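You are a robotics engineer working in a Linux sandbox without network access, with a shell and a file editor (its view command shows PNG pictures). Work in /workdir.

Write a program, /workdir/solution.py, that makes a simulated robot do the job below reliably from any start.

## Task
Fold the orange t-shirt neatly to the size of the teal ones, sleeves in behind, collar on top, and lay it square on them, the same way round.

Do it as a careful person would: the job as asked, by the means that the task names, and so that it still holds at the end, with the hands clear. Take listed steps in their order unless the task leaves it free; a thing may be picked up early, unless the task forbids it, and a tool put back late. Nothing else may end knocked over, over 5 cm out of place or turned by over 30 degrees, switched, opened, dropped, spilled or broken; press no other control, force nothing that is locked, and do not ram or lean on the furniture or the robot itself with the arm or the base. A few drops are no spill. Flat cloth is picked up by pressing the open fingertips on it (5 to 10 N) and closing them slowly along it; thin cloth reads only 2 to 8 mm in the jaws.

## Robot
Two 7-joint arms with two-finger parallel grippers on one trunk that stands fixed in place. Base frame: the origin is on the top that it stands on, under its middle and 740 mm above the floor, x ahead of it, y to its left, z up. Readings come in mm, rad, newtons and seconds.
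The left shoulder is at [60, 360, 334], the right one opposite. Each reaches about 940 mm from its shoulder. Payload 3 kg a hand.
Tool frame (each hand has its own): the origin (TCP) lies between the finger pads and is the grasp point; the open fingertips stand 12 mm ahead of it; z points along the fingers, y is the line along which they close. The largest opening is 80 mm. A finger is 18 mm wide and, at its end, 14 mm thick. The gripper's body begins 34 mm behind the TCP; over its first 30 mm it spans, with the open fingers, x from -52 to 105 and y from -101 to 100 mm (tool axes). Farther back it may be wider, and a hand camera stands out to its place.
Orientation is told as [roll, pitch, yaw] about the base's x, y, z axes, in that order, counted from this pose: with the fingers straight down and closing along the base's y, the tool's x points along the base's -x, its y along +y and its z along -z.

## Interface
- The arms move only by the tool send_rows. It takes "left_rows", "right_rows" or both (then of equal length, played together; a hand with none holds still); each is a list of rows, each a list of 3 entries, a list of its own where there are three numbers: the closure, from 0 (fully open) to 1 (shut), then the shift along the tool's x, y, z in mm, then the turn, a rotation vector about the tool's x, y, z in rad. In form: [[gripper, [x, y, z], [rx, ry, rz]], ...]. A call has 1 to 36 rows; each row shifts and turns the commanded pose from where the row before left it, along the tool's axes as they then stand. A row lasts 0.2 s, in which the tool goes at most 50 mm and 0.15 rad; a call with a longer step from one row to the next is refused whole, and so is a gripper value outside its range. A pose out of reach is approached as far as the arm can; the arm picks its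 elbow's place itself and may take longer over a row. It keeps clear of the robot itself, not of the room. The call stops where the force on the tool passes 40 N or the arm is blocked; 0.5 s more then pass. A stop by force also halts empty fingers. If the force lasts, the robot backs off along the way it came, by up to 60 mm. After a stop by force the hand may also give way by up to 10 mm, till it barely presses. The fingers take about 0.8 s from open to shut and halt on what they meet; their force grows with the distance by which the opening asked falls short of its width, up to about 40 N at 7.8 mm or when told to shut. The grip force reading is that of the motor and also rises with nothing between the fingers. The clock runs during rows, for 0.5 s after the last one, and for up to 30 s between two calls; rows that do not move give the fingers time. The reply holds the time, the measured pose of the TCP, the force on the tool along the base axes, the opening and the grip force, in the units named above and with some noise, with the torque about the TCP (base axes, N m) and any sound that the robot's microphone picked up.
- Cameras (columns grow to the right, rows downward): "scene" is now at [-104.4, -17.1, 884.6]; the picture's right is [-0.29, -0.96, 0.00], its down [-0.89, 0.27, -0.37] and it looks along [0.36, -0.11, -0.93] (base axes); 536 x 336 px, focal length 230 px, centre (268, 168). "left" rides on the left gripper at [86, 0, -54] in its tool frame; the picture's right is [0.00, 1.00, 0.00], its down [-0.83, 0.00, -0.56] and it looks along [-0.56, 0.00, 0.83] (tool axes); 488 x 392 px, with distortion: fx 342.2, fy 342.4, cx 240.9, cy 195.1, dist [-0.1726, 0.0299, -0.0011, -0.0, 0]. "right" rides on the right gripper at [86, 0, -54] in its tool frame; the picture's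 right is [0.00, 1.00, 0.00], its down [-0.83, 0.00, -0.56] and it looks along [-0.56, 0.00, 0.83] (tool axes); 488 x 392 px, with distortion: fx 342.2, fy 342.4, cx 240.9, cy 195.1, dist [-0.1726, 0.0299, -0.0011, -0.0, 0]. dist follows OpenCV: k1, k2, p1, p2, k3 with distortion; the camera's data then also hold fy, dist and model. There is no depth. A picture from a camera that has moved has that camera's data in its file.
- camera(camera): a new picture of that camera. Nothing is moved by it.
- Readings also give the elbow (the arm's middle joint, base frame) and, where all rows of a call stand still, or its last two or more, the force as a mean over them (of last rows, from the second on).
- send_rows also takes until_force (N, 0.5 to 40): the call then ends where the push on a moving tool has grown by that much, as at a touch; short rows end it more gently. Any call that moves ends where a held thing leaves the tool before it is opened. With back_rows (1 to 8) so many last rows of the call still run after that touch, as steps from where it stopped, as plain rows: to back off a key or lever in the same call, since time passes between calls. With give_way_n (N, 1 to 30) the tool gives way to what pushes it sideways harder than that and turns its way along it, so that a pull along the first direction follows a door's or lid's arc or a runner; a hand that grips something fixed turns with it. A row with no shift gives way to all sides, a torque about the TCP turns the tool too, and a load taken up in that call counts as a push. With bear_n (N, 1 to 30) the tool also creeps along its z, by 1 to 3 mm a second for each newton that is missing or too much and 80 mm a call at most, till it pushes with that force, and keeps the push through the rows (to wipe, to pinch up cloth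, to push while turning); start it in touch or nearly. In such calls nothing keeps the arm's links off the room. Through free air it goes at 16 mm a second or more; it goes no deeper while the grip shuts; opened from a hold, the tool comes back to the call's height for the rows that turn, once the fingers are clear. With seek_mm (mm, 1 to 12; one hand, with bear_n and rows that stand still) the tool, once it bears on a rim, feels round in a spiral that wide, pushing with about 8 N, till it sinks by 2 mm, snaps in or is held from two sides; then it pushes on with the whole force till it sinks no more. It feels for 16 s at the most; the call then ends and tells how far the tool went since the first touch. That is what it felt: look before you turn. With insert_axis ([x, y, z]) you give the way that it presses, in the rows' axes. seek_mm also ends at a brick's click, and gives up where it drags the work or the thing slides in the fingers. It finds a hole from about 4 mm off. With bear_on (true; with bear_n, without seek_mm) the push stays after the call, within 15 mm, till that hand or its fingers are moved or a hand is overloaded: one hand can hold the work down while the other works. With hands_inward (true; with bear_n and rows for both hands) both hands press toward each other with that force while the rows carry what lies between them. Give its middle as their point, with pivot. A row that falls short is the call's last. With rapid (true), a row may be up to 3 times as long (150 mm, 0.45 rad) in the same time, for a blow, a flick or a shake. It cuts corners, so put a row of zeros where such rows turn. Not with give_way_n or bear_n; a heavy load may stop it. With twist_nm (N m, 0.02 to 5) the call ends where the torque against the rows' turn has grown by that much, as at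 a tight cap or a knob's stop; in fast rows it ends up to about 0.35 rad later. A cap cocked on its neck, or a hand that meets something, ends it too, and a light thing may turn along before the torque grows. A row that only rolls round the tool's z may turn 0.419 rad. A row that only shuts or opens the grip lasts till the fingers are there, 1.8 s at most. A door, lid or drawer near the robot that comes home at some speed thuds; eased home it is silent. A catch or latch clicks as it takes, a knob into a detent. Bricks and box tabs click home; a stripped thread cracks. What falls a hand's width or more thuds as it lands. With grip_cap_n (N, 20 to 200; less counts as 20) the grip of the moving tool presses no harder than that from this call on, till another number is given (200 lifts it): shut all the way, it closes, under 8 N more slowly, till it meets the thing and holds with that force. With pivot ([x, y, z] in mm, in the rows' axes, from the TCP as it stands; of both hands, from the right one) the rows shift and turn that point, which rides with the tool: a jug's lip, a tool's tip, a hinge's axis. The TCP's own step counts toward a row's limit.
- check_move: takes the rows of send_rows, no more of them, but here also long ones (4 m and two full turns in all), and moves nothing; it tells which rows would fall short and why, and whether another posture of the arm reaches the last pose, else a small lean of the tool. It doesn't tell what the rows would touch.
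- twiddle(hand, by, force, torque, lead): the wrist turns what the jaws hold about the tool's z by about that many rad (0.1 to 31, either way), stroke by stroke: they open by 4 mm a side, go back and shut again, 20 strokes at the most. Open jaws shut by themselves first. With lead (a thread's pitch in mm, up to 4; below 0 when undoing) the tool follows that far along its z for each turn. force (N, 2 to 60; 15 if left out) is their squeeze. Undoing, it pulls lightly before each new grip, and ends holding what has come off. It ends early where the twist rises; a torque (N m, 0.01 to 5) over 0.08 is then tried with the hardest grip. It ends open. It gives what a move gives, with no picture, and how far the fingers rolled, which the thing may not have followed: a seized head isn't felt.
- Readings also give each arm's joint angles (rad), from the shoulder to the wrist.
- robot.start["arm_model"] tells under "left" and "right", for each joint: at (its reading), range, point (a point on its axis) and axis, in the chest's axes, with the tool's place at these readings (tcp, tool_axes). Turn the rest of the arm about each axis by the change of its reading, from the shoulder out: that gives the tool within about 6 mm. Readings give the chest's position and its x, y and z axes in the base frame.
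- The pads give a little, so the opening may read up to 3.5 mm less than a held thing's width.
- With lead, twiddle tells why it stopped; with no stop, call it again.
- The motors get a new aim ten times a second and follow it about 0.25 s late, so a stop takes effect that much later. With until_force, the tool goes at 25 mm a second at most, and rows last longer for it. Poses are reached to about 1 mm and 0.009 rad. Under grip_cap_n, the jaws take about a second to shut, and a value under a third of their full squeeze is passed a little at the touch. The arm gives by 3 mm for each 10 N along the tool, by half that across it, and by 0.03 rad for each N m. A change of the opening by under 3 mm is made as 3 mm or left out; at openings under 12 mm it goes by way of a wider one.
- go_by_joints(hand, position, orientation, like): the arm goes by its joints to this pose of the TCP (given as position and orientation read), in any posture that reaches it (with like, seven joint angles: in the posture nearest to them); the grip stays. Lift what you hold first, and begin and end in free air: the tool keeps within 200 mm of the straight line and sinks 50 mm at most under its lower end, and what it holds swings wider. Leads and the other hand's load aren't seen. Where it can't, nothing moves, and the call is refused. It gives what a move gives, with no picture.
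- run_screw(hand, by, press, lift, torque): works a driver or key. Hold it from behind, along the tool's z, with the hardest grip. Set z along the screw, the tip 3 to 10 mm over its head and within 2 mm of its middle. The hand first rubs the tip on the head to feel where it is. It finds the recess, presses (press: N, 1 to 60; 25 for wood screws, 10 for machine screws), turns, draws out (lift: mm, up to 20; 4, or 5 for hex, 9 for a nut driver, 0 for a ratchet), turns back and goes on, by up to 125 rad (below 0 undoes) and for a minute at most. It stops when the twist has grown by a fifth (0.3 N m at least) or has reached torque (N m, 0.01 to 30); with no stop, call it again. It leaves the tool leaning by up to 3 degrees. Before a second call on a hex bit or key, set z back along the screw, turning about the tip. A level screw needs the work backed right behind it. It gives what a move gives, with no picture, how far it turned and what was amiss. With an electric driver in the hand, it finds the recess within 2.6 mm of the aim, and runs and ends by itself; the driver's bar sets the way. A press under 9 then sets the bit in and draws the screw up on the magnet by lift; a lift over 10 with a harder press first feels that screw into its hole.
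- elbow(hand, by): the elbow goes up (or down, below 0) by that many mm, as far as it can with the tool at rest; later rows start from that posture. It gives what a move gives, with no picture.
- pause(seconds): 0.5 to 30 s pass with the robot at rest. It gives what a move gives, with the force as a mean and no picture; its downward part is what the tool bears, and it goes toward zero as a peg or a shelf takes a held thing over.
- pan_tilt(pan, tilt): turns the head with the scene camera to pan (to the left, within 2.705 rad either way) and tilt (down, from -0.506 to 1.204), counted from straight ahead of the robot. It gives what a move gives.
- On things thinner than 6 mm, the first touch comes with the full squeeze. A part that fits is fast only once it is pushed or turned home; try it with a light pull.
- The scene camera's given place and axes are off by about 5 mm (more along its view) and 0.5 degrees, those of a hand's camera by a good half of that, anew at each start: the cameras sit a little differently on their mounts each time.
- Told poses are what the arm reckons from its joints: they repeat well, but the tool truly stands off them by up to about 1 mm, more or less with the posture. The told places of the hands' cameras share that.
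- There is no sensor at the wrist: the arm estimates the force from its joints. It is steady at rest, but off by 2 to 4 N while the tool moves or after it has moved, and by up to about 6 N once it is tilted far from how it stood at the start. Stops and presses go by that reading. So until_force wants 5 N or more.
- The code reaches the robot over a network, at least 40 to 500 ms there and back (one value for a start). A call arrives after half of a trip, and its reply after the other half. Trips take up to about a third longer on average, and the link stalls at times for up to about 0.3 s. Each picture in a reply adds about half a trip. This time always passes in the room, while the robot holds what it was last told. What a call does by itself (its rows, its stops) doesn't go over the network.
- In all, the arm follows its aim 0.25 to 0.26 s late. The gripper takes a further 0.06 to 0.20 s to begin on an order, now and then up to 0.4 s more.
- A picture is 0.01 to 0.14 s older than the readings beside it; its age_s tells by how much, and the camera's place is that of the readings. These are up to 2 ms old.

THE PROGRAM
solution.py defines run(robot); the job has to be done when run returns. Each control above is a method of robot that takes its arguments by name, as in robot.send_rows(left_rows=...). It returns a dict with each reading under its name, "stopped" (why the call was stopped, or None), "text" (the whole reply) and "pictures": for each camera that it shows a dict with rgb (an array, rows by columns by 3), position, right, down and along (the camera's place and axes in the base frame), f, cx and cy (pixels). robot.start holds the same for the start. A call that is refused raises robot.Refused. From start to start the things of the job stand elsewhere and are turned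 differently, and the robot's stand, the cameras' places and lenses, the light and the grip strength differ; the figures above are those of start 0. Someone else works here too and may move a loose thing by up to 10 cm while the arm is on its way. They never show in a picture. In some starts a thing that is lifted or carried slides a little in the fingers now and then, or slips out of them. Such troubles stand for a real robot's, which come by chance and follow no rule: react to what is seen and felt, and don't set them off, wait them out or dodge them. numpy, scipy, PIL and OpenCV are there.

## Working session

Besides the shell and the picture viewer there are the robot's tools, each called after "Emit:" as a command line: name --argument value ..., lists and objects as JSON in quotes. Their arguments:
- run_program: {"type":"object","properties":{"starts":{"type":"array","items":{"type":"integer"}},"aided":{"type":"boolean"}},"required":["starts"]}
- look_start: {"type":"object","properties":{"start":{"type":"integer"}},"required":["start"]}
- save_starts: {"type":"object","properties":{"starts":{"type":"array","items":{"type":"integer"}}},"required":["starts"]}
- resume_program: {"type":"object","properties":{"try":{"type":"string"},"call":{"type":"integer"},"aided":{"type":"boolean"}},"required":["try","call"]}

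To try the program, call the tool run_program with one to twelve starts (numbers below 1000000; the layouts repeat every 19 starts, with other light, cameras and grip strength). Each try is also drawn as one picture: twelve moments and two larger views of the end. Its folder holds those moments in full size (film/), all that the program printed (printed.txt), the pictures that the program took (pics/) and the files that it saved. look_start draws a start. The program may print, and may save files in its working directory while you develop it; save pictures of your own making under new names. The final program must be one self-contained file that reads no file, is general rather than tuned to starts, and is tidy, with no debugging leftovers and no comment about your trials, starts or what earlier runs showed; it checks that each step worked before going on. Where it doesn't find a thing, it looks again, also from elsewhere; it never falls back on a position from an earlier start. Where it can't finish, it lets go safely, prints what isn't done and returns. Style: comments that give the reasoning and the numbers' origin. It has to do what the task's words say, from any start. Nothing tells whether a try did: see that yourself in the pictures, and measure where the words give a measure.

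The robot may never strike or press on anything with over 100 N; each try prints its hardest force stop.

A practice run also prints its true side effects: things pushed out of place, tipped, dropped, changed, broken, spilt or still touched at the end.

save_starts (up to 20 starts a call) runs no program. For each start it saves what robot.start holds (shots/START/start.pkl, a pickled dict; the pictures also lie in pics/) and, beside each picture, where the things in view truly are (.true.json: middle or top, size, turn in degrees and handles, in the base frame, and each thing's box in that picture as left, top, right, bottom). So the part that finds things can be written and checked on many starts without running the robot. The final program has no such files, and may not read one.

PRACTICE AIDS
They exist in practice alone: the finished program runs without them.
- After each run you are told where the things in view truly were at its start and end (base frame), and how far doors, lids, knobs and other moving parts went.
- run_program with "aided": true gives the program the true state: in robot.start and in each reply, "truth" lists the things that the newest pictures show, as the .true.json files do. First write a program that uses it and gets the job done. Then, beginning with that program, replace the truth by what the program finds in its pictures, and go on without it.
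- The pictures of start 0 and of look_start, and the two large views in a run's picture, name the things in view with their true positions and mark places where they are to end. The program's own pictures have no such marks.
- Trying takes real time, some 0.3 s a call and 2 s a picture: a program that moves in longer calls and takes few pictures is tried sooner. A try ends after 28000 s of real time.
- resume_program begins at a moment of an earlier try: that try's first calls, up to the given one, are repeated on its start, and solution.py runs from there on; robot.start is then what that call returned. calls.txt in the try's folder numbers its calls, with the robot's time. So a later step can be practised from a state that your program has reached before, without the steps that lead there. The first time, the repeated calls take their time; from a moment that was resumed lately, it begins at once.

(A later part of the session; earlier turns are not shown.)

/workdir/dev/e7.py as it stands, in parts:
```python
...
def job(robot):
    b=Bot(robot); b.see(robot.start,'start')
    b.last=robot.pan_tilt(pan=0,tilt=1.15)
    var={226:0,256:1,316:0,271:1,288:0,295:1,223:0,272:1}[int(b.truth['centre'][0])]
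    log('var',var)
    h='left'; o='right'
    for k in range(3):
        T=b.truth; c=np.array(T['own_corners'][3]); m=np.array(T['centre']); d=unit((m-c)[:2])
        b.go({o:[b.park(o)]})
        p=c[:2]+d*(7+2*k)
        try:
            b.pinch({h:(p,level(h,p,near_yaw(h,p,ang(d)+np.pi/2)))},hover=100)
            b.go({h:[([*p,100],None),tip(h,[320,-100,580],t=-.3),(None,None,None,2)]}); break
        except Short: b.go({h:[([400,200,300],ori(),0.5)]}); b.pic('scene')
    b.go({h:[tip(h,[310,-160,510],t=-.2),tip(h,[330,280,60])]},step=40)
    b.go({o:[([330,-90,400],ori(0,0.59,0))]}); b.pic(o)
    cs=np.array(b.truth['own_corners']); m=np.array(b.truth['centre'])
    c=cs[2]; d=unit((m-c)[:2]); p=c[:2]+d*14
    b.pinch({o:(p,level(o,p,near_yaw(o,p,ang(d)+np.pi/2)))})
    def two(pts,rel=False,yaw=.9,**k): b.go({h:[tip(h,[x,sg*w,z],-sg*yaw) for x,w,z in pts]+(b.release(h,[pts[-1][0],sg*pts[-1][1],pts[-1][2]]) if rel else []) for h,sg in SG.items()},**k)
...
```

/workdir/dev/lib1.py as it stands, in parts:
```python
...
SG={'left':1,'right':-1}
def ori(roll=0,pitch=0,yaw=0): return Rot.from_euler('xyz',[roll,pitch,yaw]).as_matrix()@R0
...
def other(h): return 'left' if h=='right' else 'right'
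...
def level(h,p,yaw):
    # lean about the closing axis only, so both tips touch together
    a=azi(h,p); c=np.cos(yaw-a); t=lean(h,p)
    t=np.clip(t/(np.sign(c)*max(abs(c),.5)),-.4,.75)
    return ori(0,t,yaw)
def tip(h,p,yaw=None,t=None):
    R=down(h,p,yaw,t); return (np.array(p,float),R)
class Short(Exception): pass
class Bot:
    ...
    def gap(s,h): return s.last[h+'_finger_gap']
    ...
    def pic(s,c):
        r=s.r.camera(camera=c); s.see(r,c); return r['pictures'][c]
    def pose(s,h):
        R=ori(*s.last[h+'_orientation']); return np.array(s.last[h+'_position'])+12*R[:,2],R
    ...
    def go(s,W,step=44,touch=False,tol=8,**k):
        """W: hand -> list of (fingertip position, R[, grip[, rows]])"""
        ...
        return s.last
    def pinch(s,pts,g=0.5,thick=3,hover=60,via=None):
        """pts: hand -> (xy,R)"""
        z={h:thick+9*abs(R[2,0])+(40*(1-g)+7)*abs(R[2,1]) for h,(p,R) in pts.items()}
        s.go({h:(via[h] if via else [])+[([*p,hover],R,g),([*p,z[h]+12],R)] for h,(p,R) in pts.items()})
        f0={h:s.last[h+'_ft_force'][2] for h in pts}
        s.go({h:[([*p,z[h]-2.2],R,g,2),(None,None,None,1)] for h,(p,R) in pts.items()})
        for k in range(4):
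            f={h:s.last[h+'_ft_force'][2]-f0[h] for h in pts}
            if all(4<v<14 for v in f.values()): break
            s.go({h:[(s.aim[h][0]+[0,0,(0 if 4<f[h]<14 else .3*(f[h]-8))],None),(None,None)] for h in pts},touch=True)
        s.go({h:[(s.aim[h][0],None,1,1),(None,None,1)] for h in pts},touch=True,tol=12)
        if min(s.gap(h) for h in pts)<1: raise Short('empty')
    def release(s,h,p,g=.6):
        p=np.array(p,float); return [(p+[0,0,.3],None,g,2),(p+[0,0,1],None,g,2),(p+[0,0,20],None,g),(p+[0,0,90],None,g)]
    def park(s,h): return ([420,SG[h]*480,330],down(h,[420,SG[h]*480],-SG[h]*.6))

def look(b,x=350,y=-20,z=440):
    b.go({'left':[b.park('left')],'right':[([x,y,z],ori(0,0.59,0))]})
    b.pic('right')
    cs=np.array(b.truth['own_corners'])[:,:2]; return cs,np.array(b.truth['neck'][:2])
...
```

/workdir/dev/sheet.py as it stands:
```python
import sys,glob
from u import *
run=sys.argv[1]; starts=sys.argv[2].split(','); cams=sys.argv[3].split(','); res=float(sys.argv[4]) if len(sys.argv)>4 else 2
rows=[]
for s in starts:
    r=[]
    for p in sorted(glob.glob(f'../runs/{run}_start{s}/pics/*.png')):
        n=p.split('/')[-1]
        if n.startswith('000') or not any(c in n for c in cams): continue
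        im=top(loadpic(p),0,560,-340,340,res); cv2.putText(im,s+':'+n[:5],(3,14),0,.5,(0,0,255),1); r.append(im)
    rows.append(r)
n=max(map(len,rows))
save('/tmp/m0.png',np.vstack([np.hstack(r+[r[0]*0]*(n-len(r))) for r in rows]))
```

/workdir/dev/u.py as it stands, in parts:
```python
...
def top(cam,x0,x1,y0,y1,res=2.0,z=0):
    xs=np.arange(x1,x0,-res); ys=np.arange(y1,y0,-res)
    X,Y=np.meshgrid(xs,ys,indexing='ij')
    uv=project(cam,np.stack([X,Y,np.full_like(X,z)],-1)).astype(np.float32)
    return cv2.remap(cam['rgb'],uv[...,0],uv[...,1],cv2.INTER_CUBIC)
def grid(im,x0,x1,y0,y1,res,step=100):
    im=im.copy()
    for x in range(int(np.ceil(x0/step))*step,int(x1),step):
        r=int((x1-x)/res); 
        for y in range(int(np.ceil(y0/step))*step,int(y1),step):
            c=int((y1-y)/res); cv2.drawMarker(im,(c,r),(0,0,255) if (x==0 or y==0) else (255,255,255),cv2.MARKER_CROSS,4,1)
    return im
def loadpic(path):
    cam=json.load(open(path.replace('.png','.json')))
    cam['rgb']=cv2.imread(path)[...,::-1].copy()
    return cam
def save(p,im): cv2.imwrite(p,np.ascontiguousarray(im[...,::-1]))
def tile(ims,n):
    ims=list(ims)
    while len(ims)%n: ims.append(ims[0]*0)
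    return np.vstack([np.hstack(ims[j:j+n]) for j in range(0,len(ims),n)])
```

```bash
cd /workdir; cat runs/012_start13/log.txt | cut -c1-150; cd dev; python3 sheet.py 012 13 right 2
```

```text
t=76.4 r=1 n=1 l [419.6 480.  329.8] e0 F[1.4, -1.4, -0.5] g31.8 el[-34. 364. 647.] 
t=79.6 r=5 n=13 r [ 207.4 -222.5   19.1] e2 F[1.3, 0.0, -0.2] g32.4 el[ 185. -289.  627.] 
t=80.8 r=8 n=3 r [ 209.  -223.5    6.8] e1 F[0.1, 0.1, 6.1] g32.4 el[ 202. -285.  619.] 
t=82.9 r=12 n=2 r [ 208.7 -223.6    7. ] e1 F[1.1, 1.1, 3.0] g3.2 el[ 201. -285.  619.] 
t=88.1 r=30 n=20 r [207.2  63.7 104.4] e2 F[1.8, 2.3, -0.1] g32.0 el[ 131. -254.  635.] 
t=90.5 r=4 n=9 l [419.7 480.1 329.7] e0 F[1.0, -1.6, 0.0] g31.8 el[-35. 364. 646.] r [350.3 -18.8 439.8] e1 F[-0.6, 0.2, -2.4] g32.0 el[ 104. -315.  6
pic right [[517, 173, -28], [488, -131, 3], [207, 58, 12], [206, 240, 5]] [123.0, 13.0, 2.0] 0.66 32.0
t=91.5 r=1 n=1 l [419.9 479.9 330.9] e1 F[1.2, -1.4, 0.1] g31.8 el[-34. 364. 647.] 
t=95.2 r=5 n=15 r [ 469.6 -138.5   15.3] e1 F[1.0, 0.5, -0.2] g32.0 el[ 260. -298.  585.] 
t=96.4 r=6 n=3 r [ 470.3 -137.4    2. ] e1 F[0.1, -0.4, 4.3] g31.9 el[ 269. -293.  576.] 
t=97.9 r=8 n=2 r [ 470.6 -136.8    2.1] e2 F[0.1, 0.8, 3.7] g0.0 el[ 269. -293.  576.] 
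ABORT empty
```

View /tmp/m0.png

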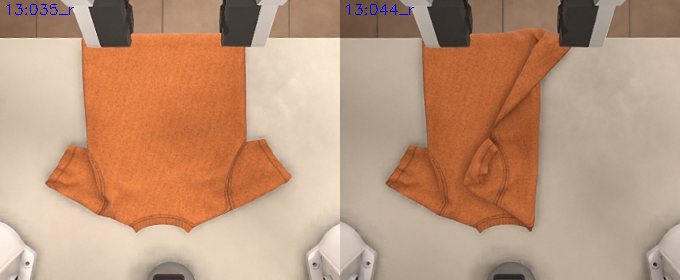

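```bash
cd /workdir; ls runs | tail -3; cd dev; python3 - <<'E'
from u import *
c=loadpic('../runs/012_start13/pics/044_right.png')
save('/tmp/a.png',grid(top(c,40,560,-300,300,0.8),40,560,-300,300,0.8,50))
E
```

```text
010_start8
011_start13
012_start13
```

View /tmp/a.png

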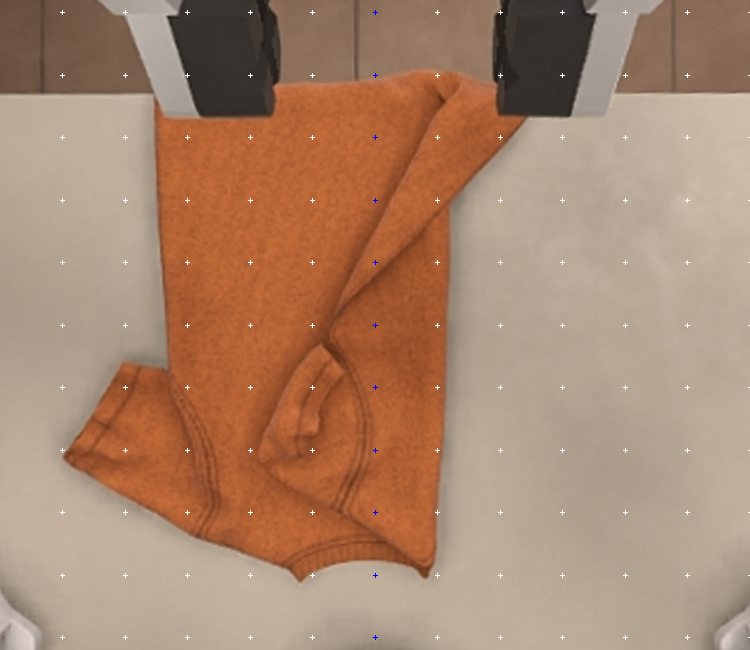

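```bash
cd /workdir; cat > dev/e9.py <<'E'
def arc(p,q,z1=14,k=.92):
    p=np.array(p,float); q=np.array(q,float); R=np.linalg.norm(q-p)/2; out=[]
    for a in np.radians([25,50,75,100,125,145,163,180]):
        f=(1-np.cos(a))/2; out.append([*(p+(q-p)*f),max(k*R*np.sin(a)+4,z1*f)])
    return out
def job(robot):
    b=Bot(robot)
    yc=12
    for h,sg,ps,ph in (('right',-1,(214,-216),(465,-128)),('left',1,(208,222),(465,153))):
        o=other(h); P={h:np.array(ps,float),o:np.array(ph,float)}; Y={h:-sg*.6,o:0}
        Q={k:p-[0,sg*2*(abs(p[1]-yc)-95)] for k,p in P.items()}
        b.pinch({k:(p,level(k,p,Y[k])) for k,p in P.items()},via={h:[tip(h,[290,sg*300,250],Y[h]),tip(h,[250,sg*260,160],Y[h])],o:[tip(o,[480,-sg*200,250],0),tip(o,[480,sg*60,160],0)]},g=.6)
        W={k:[tip(k,x,Y[k]) for x in arc(P[k],Q[k])] for k in P}
        b.go({k:w+b.release(k,w[-1][0]) for k,w in W.items()},step=40)
        b.go({h:[tip(h,[280,sg*200,200],Y[h])],o:[tip(o,[480,-sg*200,200],0)]})
        look(b,x=380)
E
cat dev/lib1.py dev/e9.py > solution.py
```

```text
(no output)
```

Emit:
resume_program --try "011_start13" --call 25 --aided true

```text
start 13: the program ran to its end; ended at 106 s after 10 calls; force stops 0; side effects: none; picture: runs/013_start13/film.png
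truly, at the start (base frame, mm): orange t-shirt middle [288.0, 42.0, 22.0], its own corners (two of the hem, then the upper outer ends) [[326.0, 82.0, 3.0], [286.0, 35.0, 2.0], [234.0, 87.0, 1.0], [371.0, -49.0, 2.0]], the middle of its top edge [258.0, -8.0, 2.0], 22% lying open; folded teal t-shirt middle [300.0, 484.0, 31.0], turned 68.0 degrees; folded teal t-shirt middle [290.0, 480.0, 10.0], turned 66.0 degrees
truly, at the end (base frame, mm): orange t-shirt middle [319.0, 45.0, 4.0], its own corners (two of the hem, then the upper outer ends) [[515.0, 160.0, -37.0], [518.0, -88.0, -1.0], [204.0, 47.0, 11.0], [212.0, 239.0, 5.0]], the middle of its top edge [127.0, 12.0, 2.0], 63% lying open; folded teal t-shirt middle [300.0, 484.0, 31.0], turned 68.0 degrees; folded teal t-shirt middle [290.0, 480.0, 10.0], turned 66.0 degrees
```

```bash
cd /workdir; cat runs/013_start13/log.txt | cut -c1-190; cd dev; python3 sheet.py 013 13 right 1.5
```

```text
t=81.0 r=9 n=20 r [ 212.3 -214.8   19.1] e2 F[1.5, 1.0, 0.3] g32.4 el[ 180. -286.  629.] l [ 464.7 -127.1   13.7] e2 F[0.9, -0.3, 0.6] g31.8 el[342. 259. 463.] 
t=82.2 r=8 n=3 r [ 214.3 -215.8    6.9] e1 F[0.2, 1.2, 4.7] g32.4 el[ 195. -280.  620.] l [ 465.4 -128.     2.9] e2 F[-0.5, 0.3, 4.5] g31.8 el[344. 254. 456.] 
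t=83.3 r=7 n=2 r [ 214.1 -215.8    7. ] e2 F[0.9, 0.7, 4.5] g32.4 el[ 195. -280.  620.] l [ 465.7 -128.4    2.7] e3 F[-0.9, 0.9, 6.7] g31.9 el[344. 254. 456.] 
t=89.1 r=28 n=2 r [ 214.6 -215.5    7.2] e2 F[0.5, 1.2, 5.5] g2.8 el[ 196. -280.  620.] l [ 466.3 -128.5    3. ] e4 F[0.1, 1.6, 7.6] g3.8 el[343. 253. 457.] 
t=94.5 r=29 n=21 r [213.5  49.  102.4] e2 F[0.8, 0.5, -0.9] g31.7 el[ 128. -261.  638.] l [463.5 -38.  100.9] e3 F[0.9, 0.1, -0.9] g31.7 el[303. 334. 550.] 
t=96.6 r=3 n=7 r [ 279.3 -198.8  200.8] e2 F[1.7, 1.3, 0.0] g31.7 el[ -36. -368.  646.] l [478.9 200.2 200.1] e1 F[0.2, -1.1, -0.6] g31.7 el[157. 475. 624.] 
t=99.0 r=2 n=8 l [420.7 479.9 331.6] e2 F[1.0, -1.2, 0.3] g31.7 el[-38. 617. 511.] r [379.2 -19.  439.3] e1 F[0.4, 0.4, 0.6] g31.7 el[ 130. -309.  649.] 
pic right [[515, 160, -37], [518, -88, -1], [204, 47, 11], [212, 239, 5]] [127.0, 12.0, 2.0] 0.63 29.0
t=105.8 r=8 n=20 l [225.5 238.9 102.6] e86 F[0.0, 0.0, 0.3] g31.7 el[143. 444. 639.] r [468.5 129.2  85.1] e74 F[0.9, 0.1, -0.4] g31.7 el[ 362. -309.  448.] 
SHORT ['left hand out of reach, approached as far as the arm can: row 17 (row 17: the arm would meet the other arm; short by 20.0 mm and 0.017 rad)'] {'left': (array([208., 222.,  20.]), [-1
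ABORT short
```

View /tmp/m0.png

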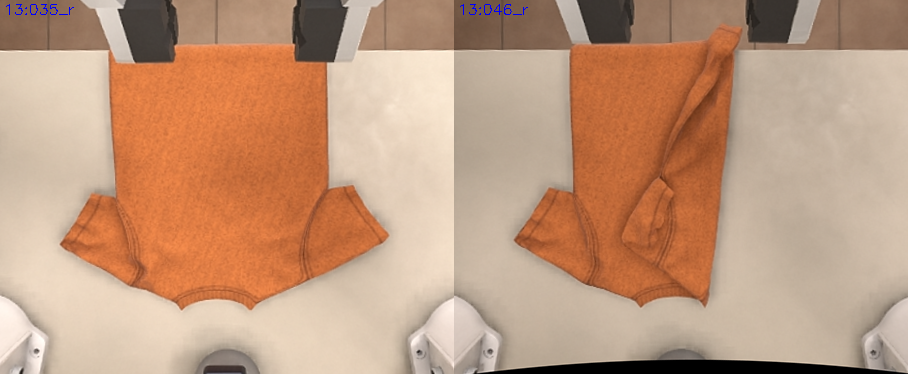

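```bash
cd /workdir; cat > dev/e10.py <<'E'
def job(robot):
    b=Bot(robot)
    yc=12
    # A: closing across the edge, no turn
    h,o='right','left'
    b.go({h:[tip(h,[330,-250,200],.6)],o:[([480,100,200],ori(0,0,-1.5))]})
    b.go({o:[([470,-90,40],ori(0,-.4,-3.1))]})
    p=np.array([214.,-216]); R=110
    b.pinch({h:(p,level(h,p,.6))},g=.6)
    b.pic(o)
    for a in (45,90,135,172):
        a=np.radians(a); b.go({h:[tip(h,[214,-216+R-R*np.cos(a),4+R*np.sin(a)],.6)]}); b.pic(o)
    x=b.pose(h)[0]
    b.go({h:[(x,None,.6)]}); b.pic(o)
    b.go({h:[(x+[0,0,80],None)]}); b.pic(o)
    # B: closing along the edge, turned about the closing axis
    h,o='left','right'
    b.go({h:[([450,250,200],ori(0,0,-1.5))],o:[tip(o,[330,-200,200],.6)]})
    b.go({h:[tip(h,[330,250,200],-1.57)],o:[([480,-100,200],ori(0,0,1.5))]})
    b.go({o:[([480,110,40],ori(0,-.4,3.1))]})
    p=np.array([222.,220])
    b.pinch({h:(p,ori(0,.55,-1.2))},g=.6)
    b.pic(o)
    for a,t in ((45,.6),(90,.7),(135,.75),(172,.75)):
        a=np.radians(a); b.go({h:[([222,220-R+R*np.cos(a),4+R*np.sin(a)],ori(0,t,-1.2))]}); b.pic(o)
    x=b.pose(h)[0]
    b.go({h:[(x,None,.6)]}); b.pic(o)
    b.go({h:[(x+[0,0,80],None)]}); b.pic(o)
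E
cat dev/lib1.py dev/e10.py > solution.py
```

```text
(no output)
```

Emit:
resume_program --try "011_start13" --call 25 --aided true

```text
start 13: the program ran to its end; ended at 115 s after 29 calls; force stops 1, the hardest at 40 N; side effects: kite tee is still touched; picture: runs/014_start13/film.png
truly, at the start (base frame, mm): orange t-shirt middle [288.0, 42.0, 22.0], its own corners (two of the hem, then the upper outer ends) [[326.0, 82.0, 3.0], [286.0, 35.0, 2.0], [234.0, 87.0, 1.0], [371.0, -49.0, 2.0]], the middle of its top edge [258.0, -8.0, 2.0], 22% lying open; folded teal t-shirt middle [300.0, 484.0, 31.0], turned 68.0 degrees; folded teal t-shirt middle [290.0, 480.0, 10.0], turned 66.0 degrees
truly, at the end (base frame, mm): orange t-shirt middle [315.0, 34.0, 4.0], its own corners (two of the hem, then the upper outer ends) [[516.0, 173.0, -28.0], [509.0, -139.0, -27.0], [202.0, -12.0, 16.0], [206.0, 238.0, 5.0]], the middle of its top edge [123.0, 15.0, 2.0], 72% lying open; folded teal t-shirt middle [290.0, 480.0, 10.0], turned 66.0 degrees; folded teal t-shirt middle [300.0, 484.0, 31.0], turned 68.0 degrees
```

```bash
cd /workdir; grep -v ^pic runs/014_start13/log.txt | cut -c1-190 | tail -12; cat > dev/raw.py <<'E'
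import sys,glob
from u import *
ps=[p for p in sorted(glob.glob(f'../runs/{sys.argv[1]}/pics/*.png')) if not p.split('/')[-1].startswith('000') and 'scene' not in p]
a=int(sys.argv[2]) if len(sys.argv)>2 else 0
ims=[]
for p in ps[a:]:
    im=cv2.imread(p)[::-1,::-1,::-1].copy(); im=cv2.resize(im,None,fx=.7,fy=.7,interpolation=cv2.INTER_AREA); cv2.putText(im,p.split('/')[-1][:5],(3,14),0,.5,(0,0,255),1); ims.append(im)
save('/tmp/m0.png',tile(ims,4))
E
cd dev; python3 raw.py 014_start13 1
```

```text
t=98.3 r=6 n=2 r [214.4 -28.3  82. ] e0 F[0.1, 0.5, -0.4] g4.0 el[ 107. -280.  647.] 
t=99.5 r=6 n=2 r [214.2   3.1  19. ] e0 F[0.2, -0.2, 1.6] g4.0 el[ 178. -220.  604.] 
t=101.1 r=8 n=1 r [214.3   3.2  19.2] e0 F[0.0, -0.2, 1.2] g32.0 el[ 178. -220.  605.] 
t=102.5 r=6 n=2 r [213.2   4.2  98.3] e2 F[0.3, 0.8, -0.1] g32.0 el[ 106. -278.  647.] 
t=105.8 r=15 n=12 l [451.2 250.7 200. ] e1 F[0.4, -0.2, 0.6] g31.8 el[ 64. 340. 660.] r [ 331.1 -199.9  200.5] e1 F[0.8, 0.6, -1.2] g32.0 el[ -24. -362.  650.] 
t=107.8 r=3 n=7 l [330.1 249.8 199.4] e1 F[1.0, 0.0, -0.9] g31.8 el[-29. 352. 648.] r [480.8 -99.8 199.7] e1 F[-0.9, -0.1, 0.2] g32.0 el[ 136. -315.  648.] 
t=110.8 r=3 n=12 r [480.  110.   40.8] e1 F[-0.1, -0.1, 0.1] g32.0 el[ 316. -222.  483.] 
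t=112.7 r=7 n=6 l [221.2 218.9  20.4] e2 F[0.3, -0.9, 1.0] g31.8 el[201. 305. 624.] 
t=113.9 r=14 n=3 l [223.1 219.2   7.6] e2 F[0.4, -0.4, 2.6] g31.8 el[220. 304. 613.] 
t=114.9 r=15 n=2 l [223.7 218.4   7.7] e5 F[-0.4, -0.2, 2.7] g31.8 el[221. 304. 613.] stopped in row 2 (left hand): the force on the tool passed its limit at 40 N (the readings are from afte
SHORT ['stops so far: 1, the hardest at 40 N', 'stopped in row 2 (left hand): the force on the tool passed its limit at 40 N (the readings are from after the stop); the commanded pose is now
ABORT stopped in row 2 (left hand): the force on the tool passed its limit at 40 N (the readings are from after the stop); the commanded pose is now the measured one
```

View /tmp/m0.png

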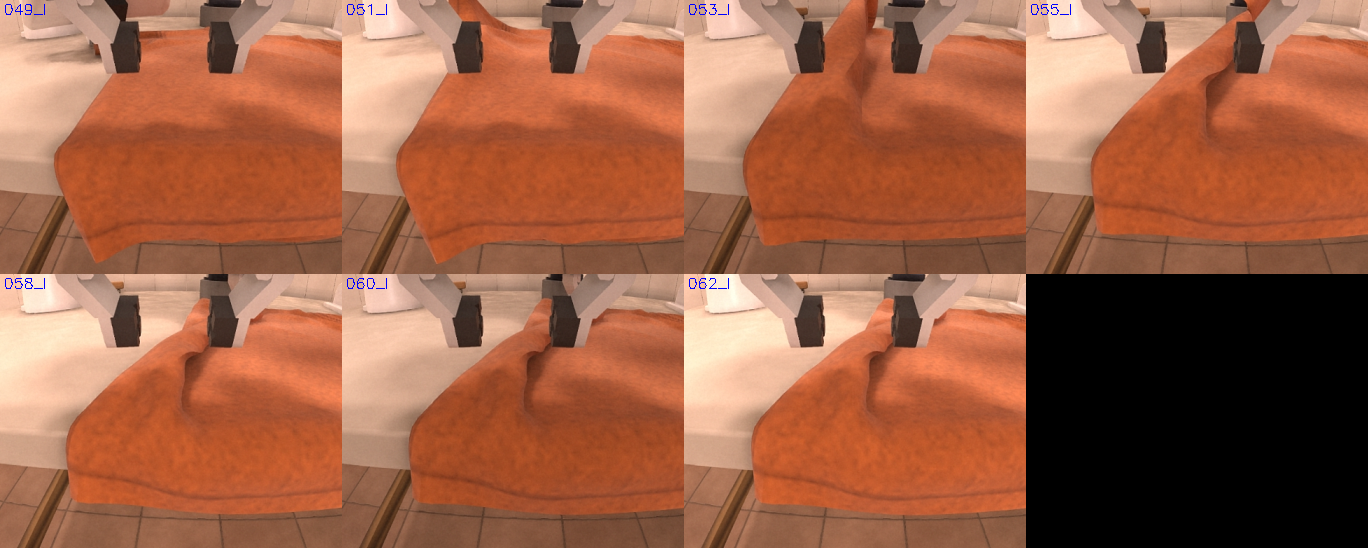

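```bash
cd /workdir; python3 - <<'E'
s=open('dev/lib1.py').read()
a=s.index("    def pinch("); b=s.index("    def release(")
s=s[:a]+'''    def pinch(s,pts,g=0.5,thick=3,hover=60,via=None):
        """pts: hand -> (xy,R)"""
        z={h:thick+9*abs(R[2,0])+(40*(1-g)+7)*abs(R[2,1]) for h,(p,R) in pts.items()}
        s.go({h:(via[h] if via else [])+[([*p,hover],R,g),([*p,z[h]+12],R)] for h,(p,R) in pts.items()})
        f0={h:s.last[h+'_ft_force'][2] for h in pts}
        try:
            s.go({h:[([*p,z[h]-2.5],R,g,2),(None,None,None,1)] for h,(p,R) in pts.items()})
            for k in range(4):
                f={h:s.last[h+'_ft_force'][2]-f0[h] for h in pts}
                if all(2.5<v<14 for v in f.values()): break
                s.go({h:[(s.aim[h][0]+[0,0,(0 if 2.5<f[h]<14 else .3*(f[h]-6))],None),(None,None)] for h in pts},touch=True)
        except Short:
            for h in pts: s.aim[h]=s.pose(h)
        s.go({h:[(s.aim[h][0],None,1,1),(None,None,1)] for h in pts},touch=True,tol=12)
        if min(s.gap(h) for h in pts)<1: raise Short('empty')
'''+s[b:]
s+='''
def turn(d,t):
    # wrist leads along the level direction d by t
    return Rot.from_rotvec(t*np.array([-d[1],d[0],0.])).as_matrix()
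def fold(p,R,d,Lf,z1,t1=.6,loss=10,R1=None):
    p=np.array(p,float); d=np.array(d,float); c=p+d*Lf; L=Lf-loss; a1=np.pi-np.arcsin(min(z1/L,.9)); out=[]
    for f in np.linspace(0,1,7)[1:]:
        a=a1*f; r=Lf-loss*f; out.append(([*(c-d*r*np.cos(a)),3*(1-f)+r*np.sin(a)],turn(d,t1*f)@R))
    return out
'''
open('dev/lib1.py','w').write(s)
E
cat > dev/e9.py <<'E'
def job(robot):
    b=Bot(robot)
    yc=12
    for sg,ps,ph,g in ((-1,(222,-208),(462,-127),.6),(1,(218,214),(462,160),.6)):
        h='left' if sg<0 else 'right'; d=(0,-sg)
        b.go({other(h):[b.park(other(h))]})
        for hem,p in ((1,ph),(0,ps)):
            R=ori(0,0,0 if hem else -sg*.0)
            if hem and sg>0: R=turn(d,-.08)@R
            b.pinch({h:(p,R)},via={h:[([380,sg*100,140],R)]},g=g)
            W=fold(p,R,d,abs(p[1]-yc)-(88 if hem else 95),25 if hem else 38,.5 if hem else .6,5 if hem else 12)
            x=np.array(W[-1][0])
            b.go({h:W+[(None,None,.55),(x+[0,-sg*30,25],None),(x+[0,-sg*40,90],R)]},step=35)
            look(b,x=380)
E
cat dev/lib1.py dev/e9.py > solution.py
```

```text
(no output)
```

Emit:
resume_program --try "011_start13" --call 25 --aided true

```text
start 13: the program ran to its end; ended at 96 s after 9 calls; force stops 0; side effects: none; picture: runs/015_start13/film.png
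truly, at the start (base frame, mm): orange t-shirt middle [288.0, 42.0, 22.0], its own corners (two of the hem, then the upper outer ends) [[326.0, 82.0, 3.0], [286.0, 35.0, 2.0], [234.0, 87.0, 1.0], [371.0, -49.0, 2.0]], the middle of its top edge [258.0, -8.0, 2.0], 22% lying open; folded teal t-shirt middle [300.0, 484.0, 31.0], turned 68.0 degrees; folded teal t-shirt middle [290.0, 480.0, 10.0], turned 66.0 degrees
truly, at the end (base frame, mm): orange t-shirt middle [322.0, 16.0, 3.0], its own corners (two of the hem, then the upper outer ends) [[516.0, 161.0, -39.0], [484.0, -90.0, 10.0], [259.0, -210.0, 6.0], [213.0, 241.0, 5.0]], the middle of its top edge [130.0, 13.0, 2.0], 78% lying open; folded teal t-shirt middle [300.0, 484.0, 31.0], turned 68.0 degrees; folded teal t-shirt middle [290.0, 480.0, 10.0], turned 66.0 degrees
```

```bash
cd /workdir; cat runs/015_start13/log.txt | cut -c1-120; cat > dev/sh2.py <<'E'
import sys,glob
from u import *
ims=[]
res=float(sys.argv[2]) if len(sys.argv)>2 else 1.3
box=[float(v) for v in sys.argv[3].split(',')] if len(sys.argv)>3 else (60,560,-260,280)
for run in sys.argv[1].split(','):
  for p in sorted(glob.glob(f'../runs/{run}/pics/*.png'))[1:]:
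    n=p.split('/')[-1]
    if n.startswith('000') or 'scene' in n: continue
    im=grid(top(loadpic(p),*box,res),*box,res); cv2.putText(im,run[:3]+':'+n[:5],(3,14),0,.5,(0,0,255),1); ims.append(im)
save('/tmp/m0.png',tile(ims,min(len(ims),max(1,1700//ims[0].shape[1]))))
E
cd dev; python3 sh2.py 015_start13
```

```text
t=78.5 r=3 n=11 r [ 418.  -480.5  328.5] e3 F[0.7, 0.5, -1.5] g32.4 el[ -42. -388.  643.] 
t=83.0 r=5 n=19 l [ 461.2 -127.3   15.5] e1 F[-0.1, -0.4, 0.6] g31.8 el[289. 202. 505.] 
t=84.2 r=10 n=3 l [ 463.2 -127.     2.9] e3 F[0.4, 0.0, 6.2] g31.9 el[292. 198. 497.] 
t=86.5 r=23 n=2 l [ 463.3 -127.4    3. ] e3 F[1.1, 1.3, 6.7] g3.2 el[291. 197. 497.] 
t=90.1 r=29 n=13 l [462.5   3.9 112. ] e3 F[0.0, -0.4, 0.0] g36.1 el[243. 307. 599.] 
t=93.5 r=3 n=12 l [418.4 479.1 330.6] e2 F[0.7, -1.1, -1.1] g36.1 el[-18. 308. 647.] r [377.9 -19.4 440.7] e2 F[0.0, 1.0
pic right [[516, 161, -39], [484, -90, 10], [259, -210, 6], [213, 241, 5]] [130.0, 13.0, 2.0] 0.78 36.0
t=96.1 r=3 n=21 l [395.2 119.8 212.7] e420 F[0.1, -0.6, 0.8] g36.1 el[ 13. 281. 647.] 
SHORT ['left hand out of reach, approached as far as the arm can: row 9 (row 9: the arm would meet the other arm; short 
ABORT short
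```

View /tmp/m0.png

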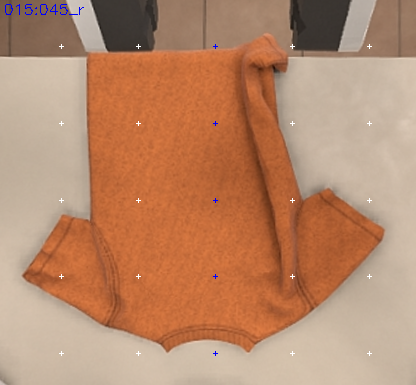

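```bash
cd /workdir; cat >> dev/lib1.py <<'E'
def look1(b,h,x=370,y=0,z=440):
    b.go({h:[([x,y,z],ori(0,0.59,0))]}); b.pic(h)
    return np.array(b.truth['own_corners'])[:,:2],np.array(b.truth['neck'][:2])
def use(b,h):
    o=other(h)
    if np.linalg.norm(b.pose(o)[0]-b.park(o)[0])>20: b.go({o:[b.park(o)]},step=70)
def flip(b,h,p,R,d,Lf,z1,t1,loss,g=.6,thick=3):
    b.pinch({h:(p,R)},via={h:[([max(p[0],300),p[1]*.6,160],R)]},g=g,thick=thick)
    W=fold(p,R,d,Lf,z1,t1,loss); x=np.array(W[-1][0]); d3=np.array([*d,0])
    b.go({h:W+[(None,None,.55),(x+d3*25+[0,0,25],None),(x+d3*35+[0,0,90],R)]},step=35)
E
cat > dev/e9.py <<'E'
def job(robot):
    b=Bot(robot)
    h='right'; R=ori(0,.3,0)
    b.pinch({h:((132,14),R)},via={h:[([250,0,200],R)]},g=.6)
    b.go({h:[([128,14,10],None),([80,14,8],None)]+b.release(h,[80,14,6])[:3]+[([130,14,90],None)]},step=25)
    look1(b,h)
    yc=12
    for sg,k in ((-1,0),(1,1)):
        h='left' if sg<0 else 'right'; d=(0,-sg)
        use(b,h)
        cs,nk=look1(b,h)
        c=max(cs[2:],key=lambda c:c[1]*sg); p=c+[24,-sg*30]
        flip(b,h,p,ori(0,0,0),d,abs(p[1]-yc)-97,38,.6,14)
        cs,nk=look1(b,h)
        c=max(cs[:2],key=lambda c:c[1]*sg); p=np.array([min(c[0]-14,470),c[1]-sg*12])
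        R=ori(0,0,0)
        b.pinch({h:(p,R)},via={h:[([400,p[1],160],R)]},g=.6)
        q=np.array([468,yc+sg*30]); d3=np.array([0,-sg,0])
        W=[([*(p+(q-p)*f),z],turn(d,t)@R) for f,z,t in ((.1,30,.1),(.35,60,.3),(.65,60,.5),(.9,45,.6),(1,32,.6))]
        x=np.array(W[-1][0])
        b.go({h:W+[(None,None,.55),(x+d3*25+[0,0,25],None),(x+d3*35+[0,0,90],R)]},step=35)
    look1(b,h)
E
cat dev/lib1.py dev/e9.py > solution.py
```

```text
(no output)
```

Emit:
resume_program --try "011_start13" --call 25 --aided true

```text
start 13: the program ran to its end; ended at 85 s after 4 calls; force stops 1, the hardest at 40 N; side effects: kite tee is still touched; picture: runs/016_start13/film.png
truly, at the start (base frame, mm): orange t-shirt middle [288.0, 42.0, 22.0], its own corners (two of the hem, then the upper outer ends) [[326.0, 82.0, 3.0], [286.0, 35.0, 2.0], [234.0, 87.0, 1.0], [371.0, -49.0, 2.0]], the middle of its top edge [258.0, -8.0, 2.0], 22% lying open; folded teal t-shirt middle [300.0, 484.0, 31.0], turned 68.0 degrees; folded teal t-shirt middle [290.0, 480.0, 10.0], turned 66.0 degrees
truly, at the end (base frame, mm): orange t-shirt middle [312.0, 14.0, 1.0], its own corners (two of the hem, then the upper outer ends) [[516.0, 173.0, -28.0], [516.0, -132.0, -41.0], [201.0, -218.0, 9.0], [206.0, 240.0, 5.0]], the middle of its top edge [130.0, 15.0, 1.0], 88% lying open; folded teal t-shirt middle [300.0, 484.0, 31.0], turned 68.0 degrees; folded teal t-shirt middle [290.0, 480.0, 10.0], turned 66.0 degrees; nail brush middle [-160.0, -310.0, 17.0], turned 102.0 degrees
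```

```bash
cd /workdir; grep -E "pic|SHORT|ABORT" runs/016_start13/log.txt | cut -c1-200; cd dev; python3 sh2.py 016_start13 1.3 20,540,-260,280
```

```text
SHORT ['stops so far: 1, the hardest at 40 N', 'stopped in row 1 (right hand): the force on the tool passed its limit at 40 N (the readings are from after the stop); the commanded pose is now the meas
ABORT stopped in row 1 (right hand): the force on the tool passed its limit at 40 N (the readings are from after the stop); the commanded pose is now the measured oneTraceback (most recent call last):
  File "/workdir/dev/sh2.py", line 11, in <module>
    save('/tmp/m0.png',tile(ims,min(len(ims),max(1,1700//ims[0].shape[1]))))
                                                         ~~~^^^
IndexError: list index out of range
```

View /tmp/m0.png

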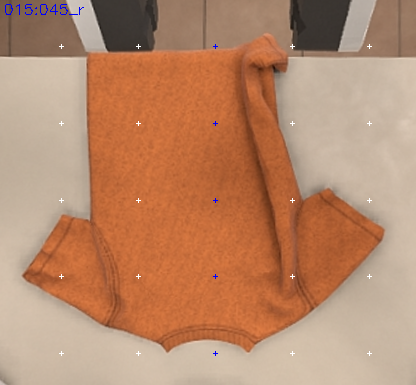

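```bash
cd /workdir; cat runs/016_start13/log.txt | cut -c1-400; sed -i 's/^ims=\[\]/import os; os.path.exists("\/tmp\/m0.png") and os.remove("\/tmp\/m0.png")\nims=[]/' dev/sh2.py
```

```text
t=78.6 r=4 n=12 r [131.2  15.4  18.6] e2 F[0.3, 0.4, -0.4] g32.4 el[ 172. -212.  603.] 
t=79.8 r=7 n=3 r [133.   14.5   4.3] e2 F[0.2, -0.1, 7.9] g32.4 el[ 180. -201.  593.] 
t=84.6 r=39 n=2 r [133.3  14.    4.2] e2 F[-0.6, 0.3, 3.9] g2.6 el[ 180. -201.  593.] stopped in row 1 (right hand): the force on the tool passed its limit at 40 N (the readings are from after the stop); the commanded pose is now the measured one
SHORT ['stops so far: 1, the hardest at 40 N', 'stopped in row 1 (right hand): the force on the tool passed its limit at 40 N (the readings are from after the stop); the commanded pose is now the measured one'] {'right': (array([132.,  14.,   3.]), [0.703, 0.426, 0.553, 2.667, 0.297, 0.211, 0.932])}
ABORT stopped in row 1 (right hand): the force on the tool passed its limit at 40 N (the readings are from after the stop); the commanded pose is now the measured one
```

```bash
cd /workdir; python3 - <<'E'
s=open('dev/lib1.py').read()
s=s.replace("""        s.go({h:[(s.aim[h][0],None,1,1),(None,None,1)] for h in pts},touch=True,tol=12)
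""","""        for k in range(3):
            try: s.go({h:[(s.aim[h][0],None,1,1)] for h in pts},touch=True,tol=12)
            except Short:
                for h in pts: s.aim[h]=s.pose(h)
            if max(s.gap(h) for h in pts)<9: break
""").replace("z[h]-2.5]","z[h]-2]")
open('dev/lib1.py','w').write(s)
E
cat dev/lib1.py dev/e9.py > solution.py
```

```text
(no output)
```

Emit:
resume_program --try "011_start13" --call 25 --aided true

```text
start 13: the program ran to its end; ended at 83 s after 5 calls; force stops 0; side effects: kite tee is still touched; picture: runs/017_start13/film.png
truly, at the start (base frame, mm): orange t-shirt middle [288.0, 42.0, 22.0], its own corners (two of the hem, then the upper outer ends) [[326.0, 82.0, 3.0], [286.0, 35.0, 2.0], [234.0, 87.0, 1.0], [371.0, -49.0, 2.0]], the middle of its top edge [258.0, -8.0, 2.0], 22% lying open; folded teal t-shirt middle [300.0, 484.0, 31.0], turned 68.0 degrees; folded teal t-shirt middle [290.0, 480.0, 10.0], turned 66.0 degrees
truly, at the end (base frame, mm): orange t-shirt middle [297.0, 17.0, 3.0], its own corners (two of the hem, then the upper outer ends) [[521.0, 171.0, -7.0], [514.0, -138.0, -15.0], [188.0, -210.0, 10.0], [203.0, 240.0, 5.0]], the middle of its top edge [94.0, 15.0, 6.0], 90% lying open; folded teal t-shirt middle [300.0, 484.0, 31.0], turned 68.0 degrees; folded teal t-shirt middle [290.0, 480.0, 10.0], turned 66.0 degrees; nail brush middle [-160.0, -310.0, 17.0], turned 102.0 degrees
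```

```bash
cd /workdir; grep -E "pic|SHORT|ABORT" runs/017_start13/log.txt | cut -c1-200; cd dev; python3 sh2.py 017_start13 1.3 20,540,-260,280
```

```text
SHORT ["right hand out of reach, approached as far as the arm can: row 3 (row 3: the arm would meet the robot's body; short by 20.0 mm and 0.0 rad)"] {'right': (array([130.,  14.,  90.]), [0.749, 0.41
ABORT shortTraceback (most recent call last):
  File "/workdir/dev/sh2.py", line 12, in <module>
    save('/tmp/m0.png',tile(ims,min(len(ims),max(1,1700//ims[0].shape[1]))))
                                                         ~~~^^^
IndexError: list index out of range
```

View /tmp/m0.png

```text
The path /tmp/m0.png does not exist. Please provide a valid path.
```

```bash
cd /workdir; cat runs/017_start13/log.txt | cut -c1-150; tail -3 runs/017_start13/calls.txt; python3 - <<'E'
s=open('dev/e9.py').read()
a=s.index("    b.pinch({h:((132"); b=s.index("    look1(b,h)\n    yc")
s=s[:a]+"""    b.go({h:[([92,14,7],ori(0,.65,0)),([72,14,7],None),(None,None,.6),([76,14,30],None),([130,14,90],None)]},step=25,tol=25)
"""+s[b:].replace("    look1(b,h)\n    yc","    yc")
open('dev/e9.py','w').write(s)
E
cat dev/lib1.py dev/e9.py > solution.py
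```

```text
t=78.6 r=3 n=12 r [131.   15.6  18.2] e2 F[0.4, 0.3, -0.8] g32.4 el[ 172. -211.  602.] 
t=79.8 r=7 n=3 r [133.   13.7   4.4] e1 F[0.2, 0.2, 3.5] g32.4 el[ 179. -201.  593.] 
t=81.5 r=13 n=1 r [133.3  14.3   4.4] e2 F[1.2, -0.1, 2.2] g2.2 el[ 179. -201.  593.] 
t=82.7 r=10 n=12 r [99.1 13.8  8. ] e88 F[1.4, 0.6, -0.6] g2.2 el[ 167. -197.  596.] 
SHORT ["right hand out of reach, approached as far as the arm can: row 3 (row 3: the arm would meet the robot's body; short by 20.0 mm and 0.0 rad)"] 
ABORT short
28 81.5 s send_rows
29 82.7 s send_rows
30 82.8 s camera
```

Emit:
resume_program --try "017_start13" --call 29 --aided true

```text
start 13: the program ran to its end; ended at 156 s after 27 calls; force stops 0; side effects: kite tee is still touched; picture: runs/018_start13/film.png
truly, at the start (base frame, mm): orange t-shirt middle [288.0, 42.0, 22.0], its own corners (two of the hem, then the upper outer ends) [[326.0, 82.0, 3.0], [286.0, 35.0, 2.0], [234.0, 87.0, 1.0], [371.0, -49.0, 2.0]], the middle of its top edge [258.0, -8.0, 2.0], 22% lying open; folded teal t-shirt middle [300.0, 484.0, 31.0], turned 68.0 degrees; folded teal t-shirt middle [290.0, 480.0, 10.0], turned 66.0 degrees
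truly, at the end (base frame, mm): orange t-shirt middle [275.0, 15.0, 8.0], its own corners (two of the hem, then the upper outer ends) [[503.0, 79.0, 5.0], [475.0, -9.0, 20.0], [180.0, 24.0, 20.0], [210.0, 54.0, 25.0]], the middle of its top edge [72.0, 22.0, 2.0], 57% lying open; folded teal t-shirt middle [300.0, 484.0, 31.0], turned 68.0 degrees; folded teal t-shirt middle [290.0, 480.0, 10.0], turned 66.0 degrees
```

```bash
cd /workdir; grep -E "pic|SHORT|ABORT" runs/018_start13/log.txt | cut -c1-200; cd dev; python3 sh2.py 018_start13 1.3 20,540,-260,280
```

```text
pic left [[498, 167, 13], [495, -136, 13], [161, -210, 9], [181, 241, 5]] [67.0, 23.0, 2.0] 0.94 22.0
pic left [[498, 167, 13], [484, -120, 15], [176, 25, 24], [181, 241, 5]] [69.0, 18.0, 2.0] 0.8 32.0
pic right [[502, 160, 13], [476, -10, 19], [177, 25, 23], [181, 241, 5]] [70.0, 19.0, 2.0] 0.76 29.0
pic right [[502, 94, 7], [476, -10, 19], [179, 24, 21], [210, 54, 25]] [72.0, 22.0, 2.0] 0.58 36.0
ABORT empty
```

View /tmp/m0.png

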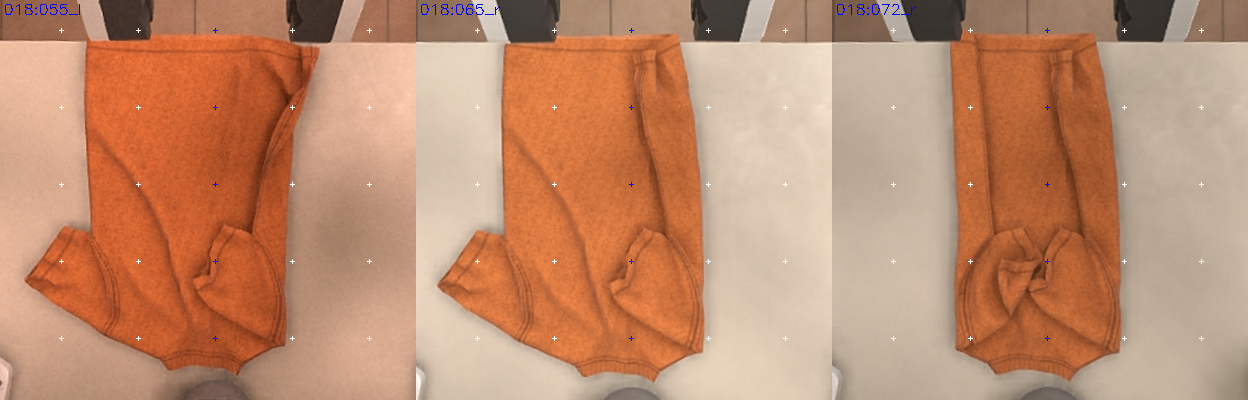

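```bash
cd /workdir; tail -8 runs/018_start13/calls.txt; cat runs/018_start13/log.txt | cut -c1-110 | tail -14
```

```text
49 138.8 s send_rows
50 146.8 s send_rows
51 149.4 s send_rows
52 149.6 s camera
53 152.7 s send_rows
54 153.9 s send_rows
55 155.7 s send_rows
56 155.8 s camera
t=126.8 r=25 n=15 l [467.9  17.4 120.9] e1 F[0.7, 0.4, -0.5] g35.8 el[185. 252. 616.] 
t=129.1 r=2 n=8 l [419.9 479.2 329.8] e1 F[0.6, -0.1, -0.3] g35.8 el[-50. 435. 632.] 
t=132.1 r=3 n=12 r [3.688e+02 1.000e-01 4.394e+02] e1 F[-0.9, 1.2, -0.3] g32.2 el[ 134. -309.  648.] 
pic right [[502, 160, 13], [476, -10, 19], [177, 25, 23], [181, 241, 5]] [70.0, 19.0, 2.0] 0.76 29.0
t=135.7 r=5 n=14 r [205.3 213.2  15.7] e2 F[0.0, 0.1, 0.9] g32.2 el[ 233. -149.  514.] 
t=136.9 r=7 n=3 r [205.3 211.6   2.6] e2 F[-0.1, 0.3, 5.2] g32.2 el[ 236. -145.  506.] 
t=138.8 r=14 n=1 r [205.1 211.5   2.6] e2 F[-0.4, -1.6, 5.2] g2.3 el[ 235. -145.  506.] 
t=146.8 r=44 n=20 r [204.3  -5.6 127.7] e1 F[-0.4, 0.9, -0.7] g36.2 el[  95. -316.  656.] 
t=149.4 r=3 n=9 r [369.4   0.6 440.1] e1 F[-0.7, 1.5, -1.4] g36.2 el[ 126. -299.  648.] 
pic right [[502, 94, 7], [476, -10, 19], [179, 24, 21], [210, 54, 25]] [72.0, 22.0, 2.0] 0.58 36.0
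t=152.7 r=5 n=12 r [470.   80.4  14.1] e2 F[1.3, 0.7, -0.8] g32.3 el[ 164. -109.  515.] 
t=153.9 r=9 n=3 r [469.7  82.6   4.1] e3 F[-0.6, 0.1, 5.6] g32.2 el[ 165. -105.  508.] 
t=155.7 r=14 n=1 r [470.   83.1   4. ] e3 F[-0.3, 1.9, 6.1] g0.0 el[ 166. -105.  508.] 
ABORT empty
```

```bash
cd /workdir; cat > dev/e11.py <<'E'
def job(robot):
    b=Bot(robot); d=(1,.03)
    P={h:np.array([102.,13+sg*80]) for h,sg in SG.items()}
    R={h:turn((0,-sg),.08)@turn(d,.08)@ori(0,0,-sg*np.pi/2) for h,sg in SG.items()}
    b.go({h:[([330,13+sg*170,250],R[h])] for h,sg in SG.items()})
    b.pinch({h:(P[h],R[h]) for h in SG},via={h:[([230,13+sg*90,120],R[h]),([140,13+sg*82,70],turn(d,.3)@R[h])] for h,sg in SG.items()},g=.55,thick=4,hover=30)
    W={h:fold(P[h],R[h],d,168,40,.55,12) for h in SG}
    for h in SG: W[h][0]=(W[h][0][0],turn(d,.35)@R[h]); W[h][1]=(W[h][1][0],turn(d,.35)@R[h]); W[h][2]=(W[h][2][0],turn(d,.4)@R[h])
    b.go({h:w[:3] for h,w in W.items()},step=35,tol=20); b.pic('scene')
    b.go({h:w[3:]+[(None,None,.55),(np.array(w[-1][0])+[25,0,25],None),(np.array(w[-1][0])+[35,SG[h]*40,120],R[h])] for h,w in W.items()},step=35)
    use(b,'right'); look1(b,'right',z=380)
E
cat dev/lib1.py dev/e11.py > solution.py
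```

```text
(no output)
```

Emit:
resume_program --try "018_start13" --call 52 --aided true

```text
start 13: the program ran to its end; ended at 157 s after 3 calls; force stops 0; side effects: none; picture: runs/019_start13/film.png
truly, at the start (base frame, mm): orange t-shirt middle [288.0, 42.0, 22.0], its own corners (two of the hem, then the upper outer ends) [[326.0, 82.0, 3.0], [286.0, 35.0, 2.0], [234.0, 87.0, 1.0], [371.0, -49.0, 2.0]], the middle of its top edge [258.0, -8.0, 2.0], 22% lying open; folded teal t-shirt middle [300.0, 484.0, 31.0], turned 68.0 degrees; folded teal t-shirt middle [290.0, 480.0, 10.0], turned 66.0 degrees
truly, at the end (base frame, mm): orange t-shirt middle [275.0, 17.0, 8.0], its own corners (two of the hem, then the upper outer ends) [[502.0, 94.0, 7.0], [476.0, -10.0, 19.0], [179.0, 24.0, 21.0], [210.0, 54.0, 25.0]], the middle of its top edge [72.0, 22.0, 2.0], 58% lying open; nail brush middle [-160.0, -310.0, 17.0], turned 102.0 degrees; folded teal t-shirt middle [300.0, 484.0, 31.0], turned 68.0 degrees
```

```bash
cd /workdir; cat runs/019_start13/log.txt | cut -c1-250; ls runs/019_start13/pics; cd dev; python3 sh2.py 019_start13 1 20,540,-200,220
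```

```text
t=152.7 r=3 n=12 l [330.5 182.7 250.6] e1 F[0.2, -1.0, 0.9] g35.8 el[  6. 447. 644.] r [ 330.9 -158.7  249.7] e2 F[1.7, 1.1, -0.9] g36.2 el[ 103. -524.  613.] 
t=157.1 r=4 n=12 l [118.5  94.4  48.1] e34 F[0.1, -1.0, 0.6] g35.8 el[181. 312. 634.] r [114.5 -66.7  45.2] e29 F[1.0, 0.0, 0.5] g36.2 el[  71. -252.  642.] 
SHORT ["left hand out of reach, approached as far as the arm can: row 10 (row 10: the arm would meet the robot's body; short by 6.0 mm and 0.035 rad)"] {'left': (array([102.,  93.,  19.]), [2.855, -0.267, -1.812, 2.993, -0.405, 0.279, -0.12]), 'right
ABORT short
074_right.json
074_right.png
078_scene.json
078_scene.pngTraceback (most recent call last):
  File "/workdir/dev/sh2.py", line 12, in <module>
    save('/tmp/m0.png',tile(ims,min(len(ims),max(1,1700//ims[0].shape[1]))))
                                                         ~~~^^^
IndexError: list index out of range
```

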